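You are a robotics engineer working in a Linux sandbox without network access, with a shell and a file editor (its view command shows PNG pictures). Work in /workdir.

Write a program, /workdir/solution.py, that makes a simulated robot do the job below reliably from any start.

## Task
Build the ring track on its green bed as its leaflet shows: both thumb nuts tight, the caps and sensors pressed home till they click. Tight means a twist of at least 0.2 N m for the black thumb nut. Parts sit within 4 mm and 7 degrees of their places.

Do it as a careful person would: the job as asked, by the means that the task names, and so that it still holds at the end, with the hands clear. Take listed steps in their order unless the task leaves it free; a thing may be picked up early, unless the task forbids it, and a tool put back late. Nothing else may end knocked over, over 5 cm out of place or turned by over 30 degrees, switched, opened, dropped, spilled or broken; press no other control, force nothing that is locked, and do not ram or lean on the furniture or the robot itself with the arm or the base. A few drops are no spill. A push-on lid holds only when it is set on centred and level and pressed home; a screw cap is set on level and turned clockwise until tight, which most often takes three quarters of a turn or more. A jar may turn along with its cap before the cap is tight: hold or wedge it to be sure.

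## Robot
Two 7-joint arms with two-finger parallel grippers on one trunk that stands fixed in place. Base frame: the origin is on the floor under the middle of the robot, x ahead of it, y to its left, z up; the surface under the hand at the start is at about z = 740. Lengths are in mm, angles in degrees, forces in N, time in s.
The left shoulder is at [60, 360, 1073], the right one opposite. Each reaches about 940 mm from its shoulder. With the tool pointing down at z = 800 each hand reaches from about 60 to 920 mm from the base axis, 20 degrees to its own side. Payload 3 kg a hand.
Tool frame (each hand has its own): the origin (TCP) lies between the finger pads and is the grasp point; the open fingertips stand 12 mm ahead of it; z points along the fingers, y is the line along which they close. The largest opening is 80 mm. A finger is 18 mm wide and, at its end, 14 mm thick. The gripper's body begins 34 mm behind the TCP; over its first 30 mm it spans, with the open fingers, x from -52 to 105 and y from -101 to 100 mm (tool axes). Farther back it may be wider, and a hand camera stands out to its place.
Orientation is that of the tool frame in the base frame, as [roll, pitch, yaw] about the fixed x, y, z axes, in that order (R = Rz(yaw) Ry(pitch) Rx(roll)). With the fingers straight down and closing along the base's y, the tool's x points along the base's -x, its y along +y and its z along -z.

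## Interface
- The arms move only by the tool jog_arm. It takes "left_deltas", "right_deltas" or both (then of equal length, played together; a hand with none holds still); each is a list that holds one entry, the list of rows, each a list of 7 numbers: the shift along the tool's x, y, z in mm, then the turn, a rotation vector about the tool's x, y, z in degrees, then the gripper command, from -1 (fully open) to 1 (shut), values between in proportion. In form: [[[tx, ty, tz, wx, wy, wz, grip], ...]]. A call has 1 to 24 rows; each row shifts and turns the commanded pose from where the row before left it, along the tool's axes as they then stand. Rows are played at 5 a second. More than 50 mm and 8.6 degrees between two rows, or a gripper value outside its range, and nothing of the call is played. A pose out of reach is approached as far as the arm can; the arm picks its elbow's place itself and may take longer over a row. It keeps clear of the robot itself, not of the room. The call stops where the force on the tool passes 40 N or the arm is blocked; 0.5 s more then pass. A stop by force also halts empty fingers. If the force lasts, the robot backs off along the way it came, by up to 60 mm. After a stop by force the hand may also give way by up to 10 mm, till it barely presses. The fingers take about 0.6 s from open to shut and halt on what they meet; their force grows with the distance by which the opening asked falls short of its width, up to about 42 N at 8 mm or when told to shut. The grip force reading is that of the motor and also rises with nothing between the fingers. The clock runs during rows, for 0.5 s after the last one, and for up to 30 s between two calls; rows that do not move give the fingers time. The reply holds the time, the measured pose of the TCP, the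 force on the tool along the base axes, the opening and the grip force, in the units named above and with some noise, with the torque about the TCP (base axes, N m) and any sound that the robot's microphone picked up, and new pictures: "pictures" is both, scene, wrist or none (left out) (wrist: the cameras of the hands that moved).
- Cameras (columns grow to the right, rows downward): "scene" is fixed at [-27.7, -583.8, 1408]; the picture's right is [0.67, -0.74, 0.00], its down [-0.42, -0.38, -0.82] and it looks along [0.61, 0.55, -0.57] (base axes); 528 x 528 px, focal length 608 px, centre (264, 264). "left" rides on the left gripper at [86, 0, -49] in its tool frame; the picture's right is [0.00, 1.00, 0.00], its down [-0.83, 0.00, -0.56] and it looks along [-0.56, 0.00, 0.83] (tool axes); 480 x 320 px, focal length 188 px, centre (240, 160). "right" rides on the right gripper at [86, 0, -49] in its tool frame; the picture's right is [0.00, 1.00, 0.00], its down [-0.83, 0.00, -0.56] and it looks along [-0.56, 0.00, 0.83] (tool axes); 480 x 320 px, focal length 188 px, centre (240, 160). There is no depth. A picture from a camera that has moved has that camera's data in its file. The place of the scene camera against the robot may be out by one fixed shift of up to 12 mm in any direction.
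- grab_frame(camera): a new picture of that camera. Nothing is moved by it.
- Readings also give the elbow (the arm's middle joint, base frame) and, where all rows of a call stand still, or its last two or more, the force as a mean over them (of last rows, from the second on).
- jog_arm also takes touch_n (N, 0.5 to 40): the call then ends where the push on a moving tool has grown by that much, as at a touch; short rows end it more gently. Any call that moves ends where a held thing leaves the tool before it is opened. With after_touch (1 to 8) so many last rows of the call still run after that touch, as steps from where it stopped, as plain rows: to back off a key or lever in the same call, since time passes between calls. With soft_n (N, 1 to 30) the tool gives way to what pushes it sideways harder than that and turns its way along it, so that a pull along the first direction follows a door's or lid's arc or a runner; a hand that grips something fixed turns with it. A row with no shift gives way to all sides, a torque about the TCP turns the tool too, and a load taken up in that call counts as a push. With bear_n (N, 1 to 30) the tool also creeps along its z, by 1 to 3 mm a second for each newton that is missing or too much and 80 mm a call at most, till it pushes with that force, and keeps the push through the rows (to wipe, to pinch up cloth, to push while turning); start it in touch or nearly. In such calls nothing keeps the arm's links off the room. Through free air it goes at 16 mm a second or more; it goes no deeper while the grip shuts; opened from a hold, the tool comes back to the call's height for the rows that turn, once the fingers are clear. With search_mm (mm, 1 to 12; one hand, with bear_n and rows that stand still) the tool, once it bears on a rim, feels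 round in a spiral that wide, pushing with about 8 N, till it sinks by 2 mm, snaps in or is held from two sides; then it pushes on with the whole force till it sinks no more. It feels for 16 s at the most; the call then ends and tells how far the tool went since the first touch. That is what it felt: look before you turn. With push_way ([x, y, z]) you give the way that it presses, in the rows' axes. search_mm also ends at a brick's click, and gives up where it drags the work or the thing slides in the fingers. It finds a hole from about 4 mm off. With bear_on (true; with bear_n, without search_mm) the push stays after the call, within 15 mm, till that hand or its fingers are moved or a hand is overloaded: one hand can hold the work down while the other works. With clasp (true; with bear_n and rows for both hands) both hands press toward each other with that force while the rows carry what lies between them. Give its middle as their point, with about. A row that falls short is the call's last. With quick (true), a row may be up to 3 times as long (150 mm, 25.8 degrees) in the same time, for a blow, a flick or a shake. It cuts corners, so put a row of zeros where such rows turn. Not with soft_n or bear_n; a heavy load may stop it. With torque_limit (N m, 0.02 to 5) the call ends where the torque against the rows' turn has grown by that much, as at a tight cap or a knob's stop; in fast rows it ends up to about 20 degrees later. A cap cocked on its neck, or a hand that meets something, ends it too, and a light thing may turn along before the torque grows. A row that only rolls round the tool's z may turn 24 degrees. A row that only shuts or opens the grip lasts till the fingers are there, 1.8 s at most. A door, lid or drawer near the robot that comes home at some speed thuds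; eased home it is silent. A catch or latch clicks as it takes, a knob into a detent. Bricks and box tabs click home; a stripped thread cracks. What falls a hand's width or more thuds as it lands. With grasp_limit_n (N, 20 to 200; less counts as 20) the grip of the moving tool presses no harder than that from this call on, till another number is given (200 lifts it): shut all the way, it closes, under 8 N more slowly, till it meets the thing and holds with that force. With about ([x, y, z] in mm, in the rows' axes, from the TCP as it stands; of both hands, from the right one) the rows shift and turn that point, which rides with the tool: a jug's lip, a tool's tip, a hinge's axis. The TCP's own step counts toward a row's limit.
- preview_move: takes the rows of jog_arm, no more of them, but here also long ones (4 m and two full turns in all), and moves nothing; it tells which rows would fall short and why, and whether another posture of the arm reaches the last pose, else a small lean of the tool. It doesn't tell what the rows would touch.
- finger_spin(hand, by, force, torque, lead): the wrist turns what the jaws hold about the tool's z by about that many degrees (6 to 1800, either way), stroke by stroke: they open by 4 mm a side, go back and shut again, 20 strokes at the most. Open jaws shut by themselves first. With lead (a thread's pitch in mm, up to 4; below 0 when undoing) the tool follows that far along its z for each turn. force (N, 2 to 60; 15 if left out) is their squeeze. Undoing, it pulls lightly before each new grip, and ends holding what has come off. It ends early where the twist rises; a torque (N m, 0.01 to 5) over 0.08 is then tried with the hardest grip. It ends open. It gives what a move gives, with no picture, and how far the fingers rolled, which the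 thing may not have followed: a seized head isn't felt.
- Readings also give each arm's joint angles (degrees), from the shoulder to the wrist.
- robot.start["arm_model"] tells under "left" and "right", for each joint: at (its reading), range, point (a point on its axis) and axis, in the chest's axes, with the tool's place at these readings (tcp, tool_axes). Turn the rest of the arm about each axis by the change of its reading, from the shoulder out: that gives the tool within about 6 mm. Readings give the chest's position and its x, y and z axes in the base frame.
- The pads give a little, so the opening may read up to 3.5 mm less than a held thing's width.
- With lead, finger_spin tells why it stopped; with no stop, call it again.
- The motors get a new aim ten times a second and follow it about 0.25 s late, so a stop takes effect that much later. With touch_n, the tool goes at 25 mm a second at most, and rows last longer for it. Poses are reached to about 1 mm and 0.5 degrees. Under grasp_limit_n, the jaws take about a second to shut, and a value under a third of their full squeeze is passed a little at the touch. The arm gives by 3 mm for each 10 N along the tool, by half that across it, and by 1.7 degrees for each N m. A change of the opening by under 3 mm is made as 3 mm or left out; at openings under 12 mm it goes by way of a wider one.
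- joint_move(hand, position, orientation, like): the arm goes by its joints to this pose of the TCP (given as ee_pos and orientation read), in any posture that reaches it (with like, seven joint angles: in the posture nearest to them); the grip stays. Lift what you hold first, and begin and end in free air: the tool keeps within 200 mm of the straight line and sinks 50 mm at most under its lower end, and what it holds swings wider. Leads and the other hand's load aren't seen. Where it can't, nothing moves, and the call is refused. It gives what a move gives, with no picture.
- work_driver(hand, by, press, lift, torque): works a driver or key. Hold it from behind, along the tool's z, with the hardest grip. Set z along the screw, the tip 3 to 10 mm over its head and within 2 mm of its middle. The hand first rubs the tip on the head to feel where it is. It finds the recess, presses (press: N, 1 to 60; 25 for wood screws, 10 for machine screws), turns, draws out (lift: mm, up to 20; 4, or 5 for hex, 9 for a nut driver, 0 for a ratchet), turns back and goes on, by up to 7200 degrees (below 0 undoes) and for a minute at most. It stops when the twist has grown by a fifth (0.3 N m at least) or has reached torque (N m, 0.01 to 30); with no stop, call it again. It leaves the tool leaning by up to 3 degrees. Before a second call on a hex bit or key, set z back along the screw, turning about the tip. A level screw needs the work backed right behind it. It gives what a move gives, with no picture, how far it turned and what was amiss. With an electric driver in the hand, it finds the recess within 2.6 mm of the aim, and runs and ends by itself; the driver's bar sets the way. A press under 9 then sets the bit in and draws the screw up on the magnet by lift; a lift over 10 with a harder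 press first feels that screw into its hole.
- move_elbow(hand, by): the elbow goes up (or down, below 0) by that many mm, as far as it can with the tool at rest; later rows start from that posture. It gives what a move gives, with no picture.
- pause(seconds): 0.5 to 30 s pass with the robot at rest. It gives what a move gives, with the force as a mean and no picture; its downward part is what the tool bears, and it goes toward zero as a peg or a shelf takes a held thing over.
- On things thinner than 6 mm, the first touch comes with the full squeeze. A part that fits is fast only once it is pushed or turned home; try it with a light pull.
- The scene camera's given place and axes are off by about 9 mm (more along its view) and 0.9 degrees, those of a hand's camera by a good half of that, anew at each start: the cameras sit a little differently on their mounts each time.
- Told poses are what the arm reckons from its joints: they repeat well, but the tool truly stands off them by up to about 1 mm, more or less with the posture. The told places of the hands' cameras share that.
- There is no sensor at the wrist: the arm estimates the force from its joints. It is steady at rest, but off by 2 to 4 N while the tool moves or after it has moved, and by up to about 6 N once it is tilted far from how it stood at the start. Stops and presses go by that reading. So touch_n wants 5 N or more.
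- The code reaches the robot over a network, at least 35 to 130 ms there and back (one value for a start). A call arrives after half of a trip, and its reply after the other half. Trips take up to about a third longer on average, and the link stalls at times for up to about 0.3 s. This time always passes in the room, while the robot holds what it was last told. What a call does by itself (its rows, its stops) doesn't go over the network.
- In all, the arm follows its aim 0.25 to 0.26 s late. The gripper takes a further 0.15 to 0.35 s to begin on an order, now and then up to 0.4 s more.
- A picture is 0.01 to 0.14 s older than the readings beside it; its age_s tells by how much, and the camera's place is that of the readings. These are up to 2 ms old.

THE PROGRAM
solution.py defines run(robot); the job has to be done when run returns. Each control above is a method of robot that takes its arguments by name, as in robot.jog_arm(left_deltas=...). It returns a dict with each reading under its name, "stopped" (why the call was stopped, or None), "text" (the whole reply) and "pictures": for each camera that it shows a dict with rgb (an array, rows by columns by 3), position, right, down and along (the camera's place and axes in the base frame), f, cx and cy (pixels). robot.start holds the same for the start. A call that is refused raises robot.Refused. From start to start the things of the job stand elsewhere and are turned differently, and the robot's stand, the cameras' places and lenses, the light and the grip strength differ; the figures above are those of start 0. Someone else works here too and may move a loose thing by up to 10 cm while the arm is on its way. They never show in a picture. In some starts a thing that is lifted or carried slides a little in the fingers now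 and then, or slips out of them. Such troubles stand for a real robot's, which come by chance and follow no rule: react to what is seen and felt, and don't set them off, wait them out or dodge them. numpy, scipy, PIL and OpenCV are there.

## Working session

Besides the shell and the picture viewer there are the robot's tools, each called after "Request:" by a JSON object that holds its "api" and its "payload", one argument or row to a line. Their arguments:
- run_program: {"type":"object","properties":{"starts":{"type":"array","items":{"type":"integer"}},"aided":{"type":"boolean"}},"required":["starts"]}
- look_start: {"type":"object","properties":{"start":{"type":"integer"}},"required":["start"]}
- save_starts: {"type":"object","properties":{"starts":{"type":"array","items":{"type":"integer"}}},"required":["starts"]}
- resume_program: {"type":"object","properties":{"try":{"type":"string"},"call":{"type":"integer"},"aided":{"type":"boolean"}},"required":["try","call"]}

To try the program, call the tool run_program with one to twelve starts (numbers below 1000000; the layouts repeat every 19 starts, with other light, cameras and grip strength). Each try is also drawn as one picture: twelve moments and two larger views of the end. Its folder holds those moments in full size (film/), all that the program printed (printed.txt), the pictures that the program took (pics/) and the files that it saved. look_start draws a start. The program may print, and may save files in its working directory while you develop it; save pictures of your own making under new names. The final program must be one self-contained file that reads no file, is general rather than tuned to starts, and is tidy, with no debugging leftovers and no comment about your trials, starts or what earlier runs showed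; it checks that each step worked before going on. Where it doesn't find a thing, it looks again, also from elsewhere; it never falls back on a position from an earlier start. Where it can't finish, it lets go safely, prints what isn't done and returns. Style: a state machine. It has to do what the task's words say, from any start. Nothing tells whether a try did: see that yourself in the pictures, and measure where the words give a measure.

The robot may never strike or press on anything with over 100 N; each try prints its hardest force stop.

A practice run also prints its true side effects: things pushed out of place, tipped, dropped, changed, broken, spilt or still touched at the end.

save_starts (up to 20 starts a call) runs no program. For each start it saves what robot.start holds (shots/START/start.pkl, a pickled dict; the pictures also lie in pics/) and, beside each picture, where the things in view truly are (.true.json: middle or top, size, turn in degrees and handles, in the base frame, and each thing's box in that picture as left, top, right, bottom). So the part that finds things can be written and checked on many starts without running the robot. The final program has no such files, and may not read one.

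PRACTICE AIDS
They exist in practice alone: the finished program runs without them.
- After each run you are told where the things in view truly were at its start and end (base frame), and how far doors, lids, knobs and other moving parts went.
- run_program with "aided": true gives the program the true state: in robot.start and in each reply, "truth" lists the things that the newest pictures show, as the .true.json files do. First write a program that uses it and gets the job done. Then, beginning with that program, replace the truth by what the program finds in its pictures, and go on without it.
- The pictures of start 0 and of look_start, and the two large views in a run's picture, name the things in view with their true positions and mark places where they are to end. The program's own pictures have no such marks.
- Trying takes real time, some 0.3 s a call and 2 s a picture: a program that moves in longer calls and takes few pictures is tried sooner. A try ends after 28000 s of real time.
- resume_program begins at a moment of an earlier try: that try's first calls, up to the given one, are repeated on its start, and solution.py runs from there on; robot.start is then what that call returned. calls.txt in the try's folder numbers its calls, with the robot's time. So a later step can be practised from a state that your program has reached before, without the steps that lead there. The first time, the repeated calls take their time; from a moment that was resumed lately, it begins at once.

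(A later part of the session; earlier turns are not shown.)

Request:
{"api": "run_program", "payload": {
  "starts": [281,282,283,284,285,286,287,288,299]
}}

```text
start 281: the program ran to its end; ended at 1190 s after 476 calls; force stops 0; side effects: none; picture: runs/073_start281/film.png
truly, at the start (base frame, mm): leaf spring middle [574.0, -186.0, 780.0], turned -90.0 degrees; leaf spring middle [622.0, -190.0, 780.0], turned -90.0 degrees; magnet coil middle [562.0, 8.0, 760.0], turned -167.0 degrees; balance weight middle [681.0, -290.0, 749.0], turned 84.0 degrees; balance weight middle [580.0, -257.0, 749.0], turned 117.0 degrees; track carrier middle [667.0, 156.0, 768.0], turned -164.0 degrees; ring chute middle [644.0, 233.0, 750.0], turned 0.0 degrees; cover rail middle [636.0, 300.0, 744.0], turned 4.0 degrees; end stop middle [502.0, -52.0, 747.0], turned 82.0 degrees; weight cap middle [518.0, -200.0, 746.0], turned -165.0 degrees; weight cap middle [534.0, -367.0, 746.0], turned 170.0 degrees; black thumb nut middle [559.0, -71.0, 749.0], turned -114.0 degrees; black thumb nut middle [740.0, -116.0, 749.0], turned 132.0 degrees; ring sensor middle [628.0, -368.0, 748.0], turned 10.0 degrees; ring sensor middle [503.0, -2.0, 748.0], turned 146.0 degrees; roller cap middle [579.0, -417.0, 746.0], turned -90.0 degrees
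truly, at the end (base frame, mm): leaf spring middle [644.0, -63.0, 797.0], turned -90.0 degrees; leaf spring middle [644.0, 43.0, 797.0], turned -90.0 degrees; magnet coil middle [644.0, -10.0, 780.0], turned -90.0 degrees; balance weight middle [644.0, 84.0, 769.0], turned 133.0 degrees; balance weight middle [644.0, -104.0, 769.0], turned 11.0 degrees; track carrier middle [644.0, -18.0, 843.0], turned -90.0 degrees; ring chute middle [643.0, -21.0, 854.0], turned -90.0 degrees; cover rail middle [643.0, -11.0, 858.0], turned -90.0 degrees; end stop middle [643.0, -118.0, 860.0], turned 91.0 degrees; weight cap middle [644.0, 84.0, 786.0], turned 165.0 degrees; weight cap middle [644.0, -104.0, 786.0], turned -132.0 degrees; black thumb nut middle [653.0, 18.0, 871.0], turned -120.0 degrees; black thumb nut middle [654.0, -54.0, 871.0], turned 18.0 degrees; ring sensor middle [635.0, 67.0, 871.0], turned 150.0 degrees; ring sensor middle [635.0, -90.0, 871.0], turned -64.0 degrees; ring track leaflet middle [906.0, -10.0, 873.0], turned -90.0 degrees
The coil is in place.
The left spring is in place.
The right spring is in place.
The left weight is in place.
The right weight is in place.
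The left cap is in place.
The right cap is in place.
The carrier is in place.
The chute is in place.
The rail is in place.
The left nut is in place.
The right nut is in place.
The stop is in place.
The left sensor is in place.
The right sensor is in place.
The ring track is built.

start 282: the program ran to its end; ended at 1349 s after 524 calls; force stops 0; side effects: none; picture: runs/073_start282/film.png
truly, at the start (base frame, mm): leaf spring middle [524.0, -136.0, 780.0], turned -90.0 degrees; leaf spring middle [572.0, -140.0, 780.0], turned -90.0 degrees; magnet coil middle [612.0, -225.0, 760.0], turned 172.0 degrees; balance weight middle [805.0, -279.0, 749.0], turned 119.0 degrees; balance weight middle [420.0, 9.0, 749.0], turned 7.0 degrees; track carrier middle [440.0, 160.0, 768.0], turned 107.0 degrees; ring chute middle [569.0, 294.0, 750.0], turned 0.0 degrees; cover rail middle [611.0, 360.0, 744.0], turned 4.0 degrees; end stop middle [748.0, -244.0, 747.0], turned 9.0 degrees; weight cap middle [492.0, 14.0, 746.0], turned 36.0 degrees; weight cap middle [764.0, -195.0, 746.0], turned 97.0 degrees; black thumb nut middle [553.0, -279.0, 749.0], turned 114.0 degrees; black thumb nut middle [512.0, 67.0, 749.0], turned 164.0 degrees; ring sensor middle [716.0, -115.0, 748.0], turned 62.0 degrees; ring sensor middle [400.0, -279.0, 748.0], turned -107.0 degrees; roller cap middle [529.0, -367.0, 746.0], turned -90.0 degrees
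truly, at the end (base frame, mm): leaf spring middle [594.0, -13.0, 797.0], turned -90.0 degrees; leaf spring middle [594.0, 93.0, 797.0], turned -90.0 degrees; magnet coil middle [594.0, 40.0, 780.0], turned -90.0 degrees; balance weight middle [594.0, -54.0, 769.0], turned -77.0 degrees; balance weight middle [594.0, 134.0, 769.0], turned 36.0 degrees; track carrier middle [594.0, 32.0, 843.0], turned -90.0 degrees; ring chute middle [594.0, 29.0, 854.0], turned -90.0 degrees; cover rail middle [594.0, 39.0, 858.0], turned -90.0 degrees; end stop middle [595.0, -68.0, 860.0], turned -90.0 degrees; weight cap middle [594.0, 134.0, 786.0], turned 63.0 degrees; weight cap middle [594.0, -54.0, 786.0], turned 137.0 degrees; black thumb nut middle [604.0, 68.0, 871.0], turned 133.0 degrees; black thumb nut middle [604.0, -4.0, 871.0], turned -167.0 degrees; ring sensor middle [586.0, 117.0, 871.0], turned -150.0 degrees; ring sensor middle [586.0, -40.0, 871.0], turned -121.0 degrees; wire clamp middle [459.0, -437.0, 748.0], turned -90.0 degrees
The coil is in place.
The left spring is in place.
The right spring is in place.
The left weight is in place.
The right weight is in place.
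The left cap is in place.
The right cap is in place.
The carrier is in place.
The chute is in place.
The rail is in place.
The left nut is in place.
The right nut is in place.
The stop is in place.
carry: the left arm was stopped: stopped in row 11 (left hand): the held thing left the tool; the commanded pose is now the measured one
The left sensor is in place.
The right sensor is in place.
The ring track is built.

start 283: the program ran to its end; ended at 1360 s after 522 calls; force stops 0; side effects: none; picture: runs/073_start283/film.png
truly, at the start (base frame, mm): leaf spring middle [574.0, -186.0, 780.0], turned -90.0 degrees; leaf spring middle [622.0, -190.0, 780.0], turned -90.0 degrees; magnet coil middle [488.0, -20.0, 760.0], turned -137.0 degrees; balance weight middle [746.0, -59.0, 749.0], turned 112.0 degrees; balance weight middle [754.0, -179.0, 749.0], turned 0.0 degrees; track carrier middle [635.0, 152.0, 768.0], turned -15.0 degrees; ring chute middle [665.0, 237.0, 750.0], turned -4.0 degrees; cover rail middle [634.0, 311.0, 744.0], turned 2.0 degrees; end stop middle [782.0, -422.0, 747.0], turned -86.0 degrees; weight cap middle [470.0, -236.0, 746.0], turned 146.0 degrees; weight cap middle [527.0, -156.0, 746.0], turned 164.0 degrees; black thumb nut middle [751.0, 70.0, 749.0], turned 161.0 degrees; black thumb nut middle [513.0, -290.0, 749.0], turned -144.0 degrees; ring sensor middle [606.0, -327.0, 748.0], turned 115.0 degrees; ring sensor middle [629.0, -288.0, 748.0], turned -117.0 degrees; roller cap middle [579.0, -417.0, 746.0], turned -90.0 degrees
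truly, at the end (base frame, mm): leaf spring middle [644.0, -63.0, 797.0], turned -90.0 degrees; leaf spring middle [644.0, 43.0, 797.0], turned -90.0 degrees; magnet coil middle [644.0, -10.0, 780.0], turned -90.0 degrees; balance weight middle [644.0, -104.0, 769.0], turned -112.0 degrees; balance weight middle [644.0, 84.0, 769.0], turned 60.0 degrees; track carrier middle [645.0, -18.0, 843.0], turned -90.0 degrees; ring chute middle [645.0, -21.0, 854.0], turned -90.0 degrees; cover rail middle [645.0, -11.0, 858.0], turned -90.0 degrees; end stop middle [645.0, -118.0, 860.0], turned 90.0 degrees; weight cap middle [644.0, -104.0, 786.0], turned -154.0 degrees; weight cap middle [644.0, 84.0, 786.0], turned 135.0 degrees; black thumb nut middle [655.0, -54.0, 871.0], turned -179.0 degrees; black thumb nut middle [655.0, 18.0, 871.0], turned -139.0 degrees; ring sensor middle [636.0, -90.0, 871.0], turned -76.0 degrees; ring sensor middle [637.0, 67.0, 871.0], turned 150.0 degrees; ring track leaflet middle [906.0, -10.0, 873.0], turned -90.0 degrees
The coil is in place.
The left spring is in place.
The right spring is in place.
The left weight is in place.
The right weight is in place.
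The left cap is in place.
The right cap is in place.
The carrier is in place.
The chute is in place.
The rail is in place.
The left nut is in place.
The right nut is in place.
The stop is in place.
The left sensor is in place.
The right sensor is in place.
The ring track is built.

start 284: the program ran to its end; ended at 1263 s after 514 calls; force stops 0; side effects: none; picture: runs/073_start284/film.png
truly, at the start (base frame, mm): leaf spring middle [474.0, -186.0, 780.0], turned -90.0 degrees; leaf spring middle [522.0, -190.0, 780.0], turned -90.0 degrees; magnet coil middle [400.0, -233.0, 760.0], turned 7.0 degrees; balance weight middle [434.0, -19.0, 749.0], turned -131.0 degrees; balance weight middle [584.0, -233.0, 749.0], turned 54.0 degrees; track carrier middle [414.0, 71.0, 768.0], turned 168.0 degrees; ring chute middle [453.0, 185.0, 750.0], turned -2.0 degrees; cover rail middle [525.0, 304.0, 744.0], turned 5.0 degrees; end stop middle [665.0, -339.0, 747.0], turned -87.0 degrees; weight cap middle [382.0, -2.0, 746.0], turned -77.0 degrees; weight cap middle [477.0, -382.0, 746.0], turned 99.0 degrees; black thumb nut middle [458.0, -231.0, 749.0], turned -104.0 degrees; black thumb nut middle [522.0, -351.0, 749.0], turned 34.0 degrees; ring sensor middle [574.0, 122.0, 748.0], turned 98.0 degrees; ring sensor middle [412.0, -325.0, 748.0], turned -18.0 degrees; bending roller middle [409.0, -427.0, 747.0], turned -90.0 degrees
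truly, at the end (base frame, mm): leaf spring middle [544.0, -63.0, 797.0], turned -90.0 degrees; leaf spring middle [544.0, 43.0, 797.0], turned -90.0 degrees; magnet coil middle [544.0, -10.0, 780.0], turned 90.0 degrees; balance weight middle [544.0, -104.0, 769.0], turned -155.0 degrees; balance weight middle [544.0, 84.0, 769.0], turned 23.0 degrees; track carrier middle [545.0, -18.0, 843.0], turned -90.0 degrees; ring chute middle [545.0, -21.0, 854.0], turned -90.0 degrees; cover rail middle [545.0, -11.0, 858.0], turned -90.0 degrees; end stop middle [545.0, -118.0, 860.0], turned -90.0 degrees; weight cap middle [544.0, 84.0, 786.0], turned -61.0 degrees; weight cap middle [544.0, -104.0, 786.0], turned 82.0 degrees; black thumb nut middle [555.0, 18.0, 871.0], turned -5.0 degrees; black thumb nut middle [555.0, -54.0, 871.0], turned 46.0 degrees; ring sensor middle [537.0, -90.0, 871.0], turned 139.0 degrees; ring sensor middle [537.0, 67.0, 871.0], turned 60.0 degrees; ring track leaflet middle [806.0, -10.0, 873.0], turned -90.0 degrees
The coil is in place.
The left spring is in place.
The right spring is in place.
The left weight is in place.
The right weight is in place.
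The left cap is in place.
The right cap is in place.
The carrier is in place.
The chute is in place.
The rail is in place.
The left nut is in place.
The right nut is in place.
The stop is in place.
The left sensor is in place.
The right sensor is in place.
The ring track is built.

start 285: the program ran to its end; ended at 1399 s after 558 calls; force stops 0; side effects: none; picture: runs/073_start285/film.png
truly, at the start (base frame, mm): leaf spring middle [524.0, -186.0, 780.0], turned -90.0 degrees; leaf spring middle [572.0, -190.0, 780.0], turned -90.0 degrees; magnet coil middle [689.0, -99.0, 760.0], turned 20.0 degrees; balance weight middle [433.0, -54.0, 749.0], turned -80.0 degrees; balance weight middle [570.0, -248.0, 749.0], turned -41.0 degrees; track carrier middle [707.0, 65.0, 768.0], turned -91.0 degrees; ring chute middle [643.0, 246.0, 750.0], turned -2.0 degrees; cover rail middle [464.0, 234.0, 744.0], turned -72.0 degrees; end stop middle [500.0, -336.0, 747.0], turned -7.0 degrees; weight cap middle [648.0, -326.0, 746.0], turned 102.0 degrees; weight cap middle [696.0, -298.0, 746.0], turned -16.0 degrees; black thumb nut middle [491.0, -278.0, 749.0], turned 117.0 degrees; black thumb nut middle [571.0, -384.0, 749.0], turned -147.0 degrees; ring sensor middle [703.0, -363.0, 748.0], turned -128.0 degrees; ring sensor middle [658.0, 39.0, 748.0], turned -63.0 degrees; bending roller middle [459.0, -427.0, 747.0], turned -90.0 degrees
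truly, at the end (base frame, mm): leaf spring middle [594.0, -63.0, 797.0], turned -90.0 degrees; leaf spring middle [594.0, 43.0, 797.0], turned -90.0 degrees; magnet coil middle [594.0, -10.0, 780.0], turned 90.0 degrees; balance weight middle [594.0, 84.0, 769.0], turned 12.0 degrees; balance weight middle [594.0, -104.0, 769.0], turned -168.0 degrees; track carrier middle [594.0, -18.0, 843.0], turned -90.0 degrees; ring chute middle [594.0, -21.0, 854.0], turned -89.0 degrees; cover rail middle [594.0, -10.0, 858.0], turned -90.0 degrees; end stop middle [595.0, -118.0, 860.0], turned -89.0 degrees; weight cap middle [594.0, 84.0, 786.0], turned 147.0 degrees; weight cap middle [594.0, -104.0, 786.0], turned 40.0 degrees; black thumb nut middle [604.0, -54.0, 871.0], turned 88.0 degrees; black thumb nut middle [604.0, 18.0, 871.0], turned -134.0 degrees; ring sensor middle [586.0, -89.0, 871.0], turned -108.0 degrees; ring sensor middle [586.0, 68.0, 871.0], turned 120.0 degrees; ring track leaflet middle [859.0, -13.0, 873.0], turned -91.0 degrees
The coil is in place.
The left spring is in place.
The right spring is in place.
The left weight is in place.
The right weight is in place.
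The left cap is in place.
The right cap is in place.
The carrier is in place.
The chute is in place.
The rail is in place.
The left nut is in place.
The right nut is in place.
The stop is in place.
The left sensor is in place.
carry: the right arm was stopped: stopped in row 12 (right hand): the held thing left the tool; the commanded pose is now the measured one
The right sensor is in place.
The ring track is built.

start 286: the program ran to its end; ended at 1364 s after 515 calls; force stops 1, the hardest at 40 N; side effects: none; picture: runs/073_start286/film.png
truly, at the start (base frame, mm): leaf spring middle [474.0, -86.0, 780.0], turned -90.0 degrees; leaf spring middle [522.0, -90.0, 780.0], turned -90.0 degrees; magnet coil middle [389.0, -122.0, 760.0], turned -140.0 degrees; balance weight middle [391.0, 33.0, 749.0], turned 88.0 degrees; balance weight middle [486.0, 94.0, 749.0], turned -127.0 degrees; track carrier middle [565.0, 230.0, 768.0], turned 170.0 degrees; ring chute middle [574.0, 332.0, 750.0], turned 2.0 degrees; cover rail middle [484.0, 398.0, 744.0], turned -179.0 degrees; end stop middle [585.0, -160.0, 747.0], turned 21.0 degrees; weight cap middle [520.0, -51.0, 746.0], turned -16.0 degrees; weight cap middle [487.0, -186.0, 746.0], turned -126.0 degrees; black thumb nut middle [466.0, -19.0, 749.0], turned 86.0 degrees; black thumb nut middle [638.0, 14.0, 749.0], turned 49.0 degrees; ring sensor middle [592.0, -269.0, 748.0], turned -109.0 degrees; ring sensor middle [500.0, 195.0, 748.0], turned 176.0 degrees; roller cap middle [479.0, -317.0, 746.0], turned -90.0 degrees
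truly, at the end (base frame, mm): leaf spring middle [544.0, 37.0, 797.0], turned -90.0 degrees; leaf spring middle [544.0, 143.0, 797.0], turned -90.0 degrees; magnet coil middle [544.0, 90.0, 780.0], turned -90.0 degrees; balance weight middle [544.0, 184.0, 769.0], turned 132.0 degrees; balance weight middle [544.0, -4.0, 769.0], turned 7.0 degrees; track carrier middle [544.0, 82.0, 843.0], turned -90.0 degrees; ring chute middle [544.0, 79.0, 854.0], turned -90.0 degrees; cover rail middle [545.0, 89.0, 858.0], turned -90.0 degrees; end stop middle [543.0, -18.0, 860.0], turned 92.0 degrees; weight cap middle [544.0, -4.0, 786.0], turned -32.0 degrees; weight cap middle [544.0, 184.0, 786.0], turned -84.0 degrees; black thumb nut middle [554.0, 46.0, 871.0], turned 122.0 degrees; black thumb nut middle [554.0, 118.0, 871.0], turned -60.0 degrees; ring sensor middle [536.0, 10.0, 871.0], turned -77.0 degrees; ring sensor middle [537.0, 167.0, 871.0], turned -64.0 degrees; ring track leaflet middle [806.0, 90.0, 873.0], turned -90.0 degrees
The coil is in place.
The left spring is in place.
The right spring is in place.
The left weight is in place.
The right weight is in place.
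The left cap is in place.
The right cap is in place.
The carrier is in place.
lift: the left arm was stopped: stopped in row 2 (left hand): the held thing left the tool; the commanded pose is now the measured one
The chute is in place.
The rail is in place.
The left nut is in place.
The right nut is in place.
The stop is in place.
The left sensor is in place.
The right sensor is in place.
The ring track is built.

start 287: the program ran to its end; ended at 1207 s after 474 calls; force stops 0; side effects: none; picture: runs/073_start287/film.png
truly, at the start (base frame, mm): leaf spring middle [424.0, -36.0, 780.0], turned -90.0 degrees; leaf spring middle [472.0, -40.0, 780.0], turned -90.0 degrees; magnet coil middle [591.0, 55.0, 760.0], turned 154.0 degrees; balance weight middle [468.0, -103.0, 749.0], turned -162.0 degrees; balance weight middle [351.0, -117.0, 749.0], turned -76.0 degrees; track carrier middle [588.0, 296.0, 768.0], turned -61.0 degrees; ring chute middle [370.0, 118.0, 750.0], turned -123.0 degrees; cover rail middle [414.0, 350.0, 744.0], turned -157.0 degrees; end stop middle [573.0, -127.0, 747.0], turned -47.0 degrees; weight cap middle [552.0, -210.0, 746.0], turned -27.0 degrees; weight cap middle [417.0, -118.0, 746.0], turned 87.0 degrees; black thumb nut middle [701.0, -196.0, 749.0], turned 11.0 degrees; black thumb nut middle [429.0, -182.0, 749.0], turned -172.0 degrees; ring sensor middle [301.0, -168.0, 748.0], turned 49.0 degrees; ring sensor middle [375.0, -216.0, 748.0], turned 27.0 degrees; wire former middle [534.0, -326.0, 751.0], turned -90.0 degrees
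truly, at the end (base frame, mm): leaf spring middle [494.0, 87.0, 797.0], turned -90.0 degrees; leaf spring middle [494.0, 193.0, 797.0], turned -90.0 degrees; magnet coil middle [494.0, 140.0, 780.0], turned 90.0 degrees; balance weight middle [494.0, 46.0, 769.0], turned -117.0 degrees; balance weight middle [494.0, 234.0, 769.0], turned 27.0 degrees; track carrier middle [494.0, 132.0, 843.0], turned -90.0 degrees; ring chute middle [494.0, 130.0, 854.0], turned -90.0 degrees; cover rail middle [494.0, 139.0, 858.0], turned -90.0 degrees; end stop middle [494.0, 33.0, 860.0], turned -90.0 degrees; weight cap middle [494.0, 46.0, 786.0], turned 35.0 degrees; weight cap middle [494.0, 234.0, 786.0], turned 73.0 degrees; black thumb nut middle [505.0, 96.0, 871.0], turned 35.0 degrees; black thumb nut middle [504.0, 168.0, 871.0], turned -132.0 degrees; ring sensor middle [487.0, 61.0, 871.0], turned 60.0 degrees; ring sensor middle [486.0, 218.0, 871.0], turned 61.0 degrees; thrust washer middle [359.0, -414.0, 744.0], turned -90.0 degrees
The coil is in place.
The left spring is in place.
The right spring is in place.
The left weight is in place.
The right weight is in place.
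The left cap is in place.
The right cap is in place.
The carrier is in place.
The chute is in place.
The rail is in place.
The left nut is in place.
The right nut is in place.
The stop is in place.
The left sensor is in place.
The right sensor is in place.
The ring track is built.

start 288: the program ran to its end; ended at 1247 s after 498 calls; force stops 0; side effects: none; picture: runs/073_start288/film.png
truly, at the start (base frame, mm): leaf spring middle [574.0, -36.0, 780.0], turned -90.0 degrees; leaf spring middle [622.0, -40.0, 780.0], turned -90.0 degrees; magnet coil middle [759.0, -169.0, 760.0], turned 155.0 degrees; balance weight middle [726.0, 111.0, 749.0], turned -153.0 degrees; balance weight middle [480.0, 33.0, 749.0], turned -176.0 degrees; track carrier middle [565.0, 293.0, 768.0], turned 1.0 degrees; ring chute middle [680.0, 387.0, 750.0], turned 1.0 degrees; cover rail middle [660.0, 464.0, 744.0], turned -3.0 degrees; end stop middle [575.0, -187.0, 747.0], turned -60.0 degrees; weight cap middle [537.0, 188.0, 746.0], turned 162.0 degrees; weight cap middle [516.0, -28.0, 746.0], turned -109.0 degrees; black thumb nut middle [758.0, 8.0, 749.0], turned -160.0 degrees; black thumb nut middle [633.0, -112.0, 749.0], turned -27.0 degrees; ring sensor middle [742.0, 201.0, 748.0], turned -71.0 degrees; ring sensor middle [699.0, -215.0, 748.0], turned 44.0 degrees; bending roller middle [509.0, -277.0, 747.0], turned -90.0 degrees
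truly, at the end (base frame, mm): leaf spring middle [644.0, 87.0, 797.0], turned -90.0 degrees; leaf spring middle [644.0, 193.0, 797.0], turned -90.0 degrees; magnet coil middle [644.0, 140.0, 780.0], turned -180.0 degrees; balance weight middle [644.0, 46.0, 769.0], turned 148.0 degrees; balance weight middle [644.0, 234.0, 769.0], turned -83.0 degrees; track carrier middle [644.0, 132.0, 843.0], turned -90.0 degrees; ring chute middle [644.0, 130.0, 854.0], turned -90.0 degrees; cover rail middle [644.0, 139.0, 858.0], turned -90.0 degrees; end stop middle [645.0, 33.0, 860.0], turned -90.0 degrees; weight cap middle [644.0, 234.0, 786.0], turned 118.0 degrees; weight cap middle [644.0, 46.0, 786.0], turned -47.0 degrees; black thumb nut middle [654.0, 96.0, 871.0], turned 27.0 degrees; black thumb nut middle [654.0, 168.0, 871.0], turned -6.0 degrees; ring sensor middle [637.0, 60.0, 871.0], turned -110.0 degrees; ring sensor middle [636.0, 217.0, 871.0], turned 166.0 degrees; ring track leaflet middle [906.0, 140.0, 873.0], turned -90.0 degrees
The coil is in place.
The left spring is in place.
The right spring is in place.
The left weight is in place.
The right weight is in place.
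The left cap is in place.
The right cap is in place.
The carrier is in place.
The chute is in place.
The rail is in place.
The left nut is in place.
The right nut is in place.
The stop is in place.
The left sensor is in place.
The right sensor is in place.
The ring track is built.

start 299: the program ran to its end; ended at 1439 s after 576 calls; force stops 0; side effects: none; picture: runs/073_start299/film.png
truly, at the start (base frame, mm): leaf spring middle [674.0, -186.0, 780.0], turned -90.0 degrees; leaf spring middle [722.0, -190.0, 780.0], turned -90.0 degrees; magnet coil middle [601.0, -317.0, 760.0], turned 91.0 degrees; balance weight middle [617.0, -11.0, 749.0], turned 140.0 degrees; balance weight middle [633.0, -131.0, 749.0], turned -119.0 degrees; track carrier middle [617.0, 88.0, 768.0], turned 38.0 degrees; ring chute middle [658.0, 241.0, 750.0], turned 2.0 degrees; cover rail middle [727.0, 307.0, 744.0], turned -1.0 degrees; end stop middle [806.0, -233.0, 747.0], turned 9.0 degrees; weight cap middle [819.0, 9.0, 746.0], turned -41.0 degrees; weight cap middle [704.0, -352.0, 746.0], turned 96.0 degrees; black thumb nut middle [775.0, -353.0, 749.0], turned 100.0 degrees; black thumb nut middle [794.0, -298.0, 749.0], turned 35.0 degrees; ring sensor middle [885.0, -98.0, 748.0], turned 40.0 degrees; ring sensor middle [840.0, 126.0, 748.0], turned -89.0 degrees; bending roller middle [609.0, -427.0, 747.0], turned -90.0 degrees
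truly, at the end (base frame, mm): leaf spring middle [744.0, -63.0, 797.0], turned -90.0 degrees; leaf spring middle [744.0, 43.0, 797.0], turned -90.0 degrees; magnet coil middle [744.0, -10.0, 780.0], turned 180.0 degrees; balance weight middle [744.0, 84.0, 769.0], turned -129.0 degrees; balance weight middle [744.0, -104.0, 769.0], turned -168.0 degrees; track carrier middle [745.0, -18.0, 843.0], turned -90.0 degrees; ring chute middle [745.0, -21.0, 854.0], turned -91.0 degrees; cover rail middle [745.0, -11.0, 858.0], turned -90.0 degrees; end stop middle [743.0, -118.0, 860.0], turned -90.0 degrees; weight cap middle [744.0, 84.0, 786.0], turned 152.0 degrees; weight cap middle [744.0, -104.0, 786.0], turned 155.0 degrees; black thumb nut middle [755.0, 18.0, 871.0], turned 125.0 degrees; black thumb nut middle [755.0, -54.0, 871.0], turned 26.0 degrees; ring sensor middle [736.0, -90.0, 871.0], turned -82.0 degrees; ring sensor middle [737.0, 67.0, 871.0], turned -102.0 degrees; ring track leaflet middle [1006.0, -10.0, 873.0], turned -90.0 degrees
The coil is in place.
The left spring is in place.
The right spring is in place.
The left weight is in place.
The right weight is in place.
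The left cap is in place.
The right cap is in place.
The carrier is in place.
The chute is in place.
The rail is in place.
The left nut is in place.
The right nut is in place.
The stop is in place.
The left sensor is in place.
The right sensor is in place.
The ring track is built.
```

```bash
cd /workdir && cmp solution.py final_072.py && cmp solution.py runs/073_start299/solution.py && echo identical && python dev/lint.py && grep -n -i -E "open\(['\"]|pickle|truth|_CFG|debug|start [0-9]|TODO" solution.py; head -30 solution.py; cat runs/07[23]_start*/printed.txt | grep -c "left the tool"; grep -l "left the tool" runs/07[23]_start*/printed.txt; grep -c "" runs/073_start286/calls.txt; grep -v -E "jog_arm$|preview_move$|finger_spin$|joint_move$" runs/073_start286/calls.txt | head
```

```text
identical
lines>110: []
"""Builds the ring track on its green bed.

The hand cameras are calibrated on the bed, and the parts are found by laying models of them on the
pictures. A state machine (Builder, at the end) then goes through the leaflet's steps: it takes each
part, fits it by sight and feel, presses or tightens it, and checks it before it goes on.
"""

import collections
import contextlib
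import copy
import enum
import functools
import itertools
import math
import operator
import re
from dataclasses import dataclass, replace

import cv2
import numpy as np
from scipy import ndimage
from scipy.spatial.transform import Rotation

# ----------------------------------------------------------------------------------------------
# Poses (4 x 4 matrices, mm and degrees)
# ----------------------------------------------------------------------------------------------

UP = np.array([0.0, 0.0, 1.0])
inv = np.linalg.inv
norm = np.linalg.norm
6
runs/072_start273/printed.txt
runs/072_start278/printed.txt
runs/073_start282/printed.txt
runs/073_start285/printed.txt
runs/073_start286/printed.txt
515
```

View /workdir/runs/073_start286/film.png

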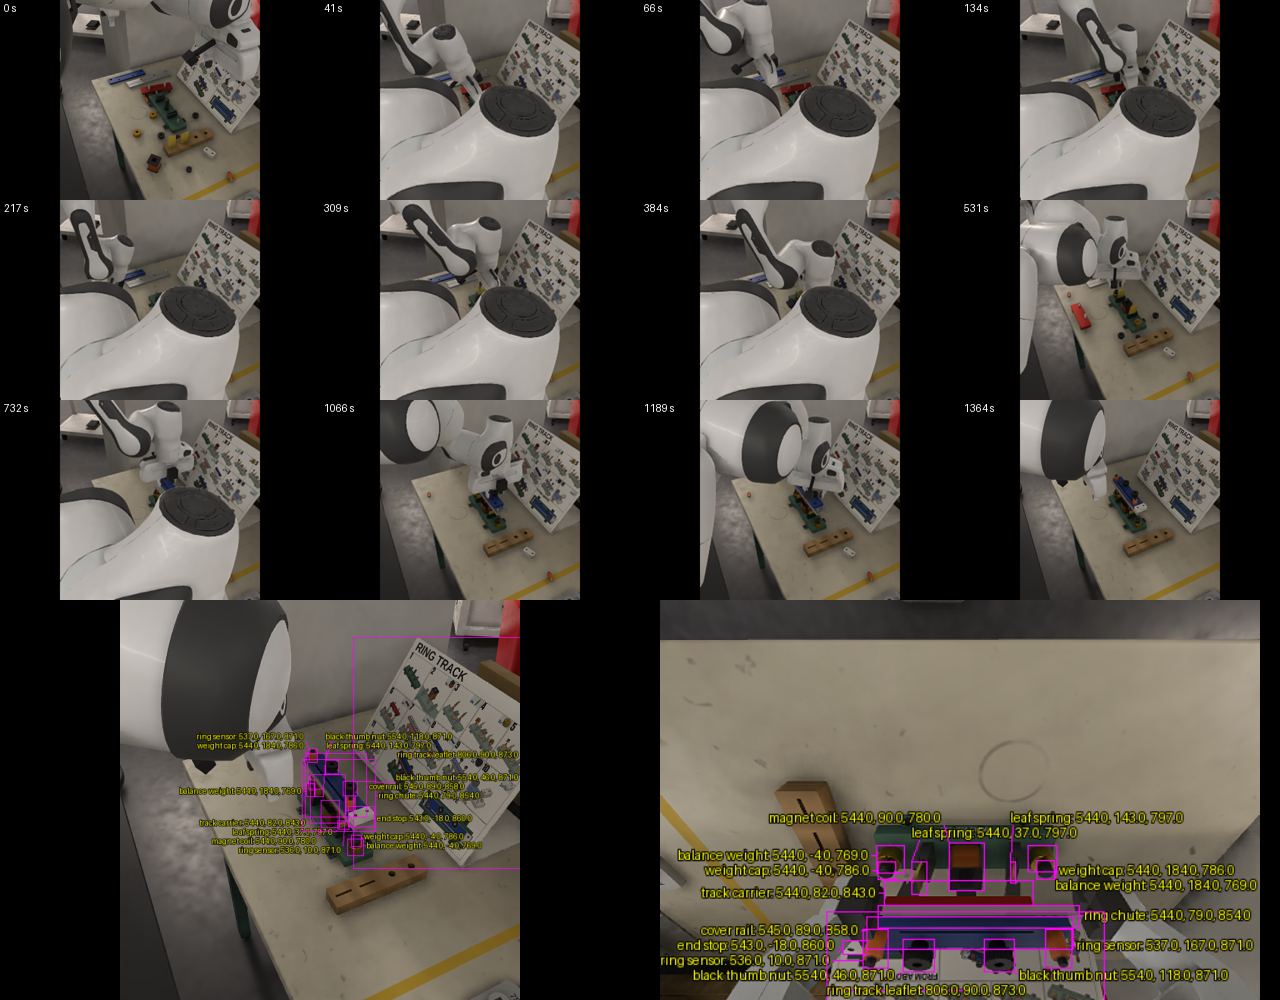

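```bash
cd /workdir; ls -la solution.py final_072.py; cmp solution.py final_072.py && echo identical; python3 -m py_compile solution.py && echo compiles; wc -l solution.py; grep -nE "open\(|imwrite|imread|pickle|np\.load|np\.save|truth|\.save\(" solution.py | head -20
```

```text
-rw-r--r-- 1 agent agent 113779 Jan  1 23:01 final_072.py
-rw-r--r-- 1 agent agent 113779 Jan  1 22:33 solution.py
identical
compiles
2375 solution.py
494:    def open(self):
1150:    def open(self, width):
1955:            arm.open(arm.width + 9)
2126:            arm.open(0)
2130:            arm.open(plan.opening)
2162:            taking.arm.open(taking.width + 8)
2163:            taking.arm.open(0)
2166:        empty.open(OPEN)
2264:            arm.open(opening)
2267:            arm.open(0)
2270:            arm.open(opening)
2313:            arm.open(60)
2346:            arm.open(0)
2350:                arm.open(20)
```

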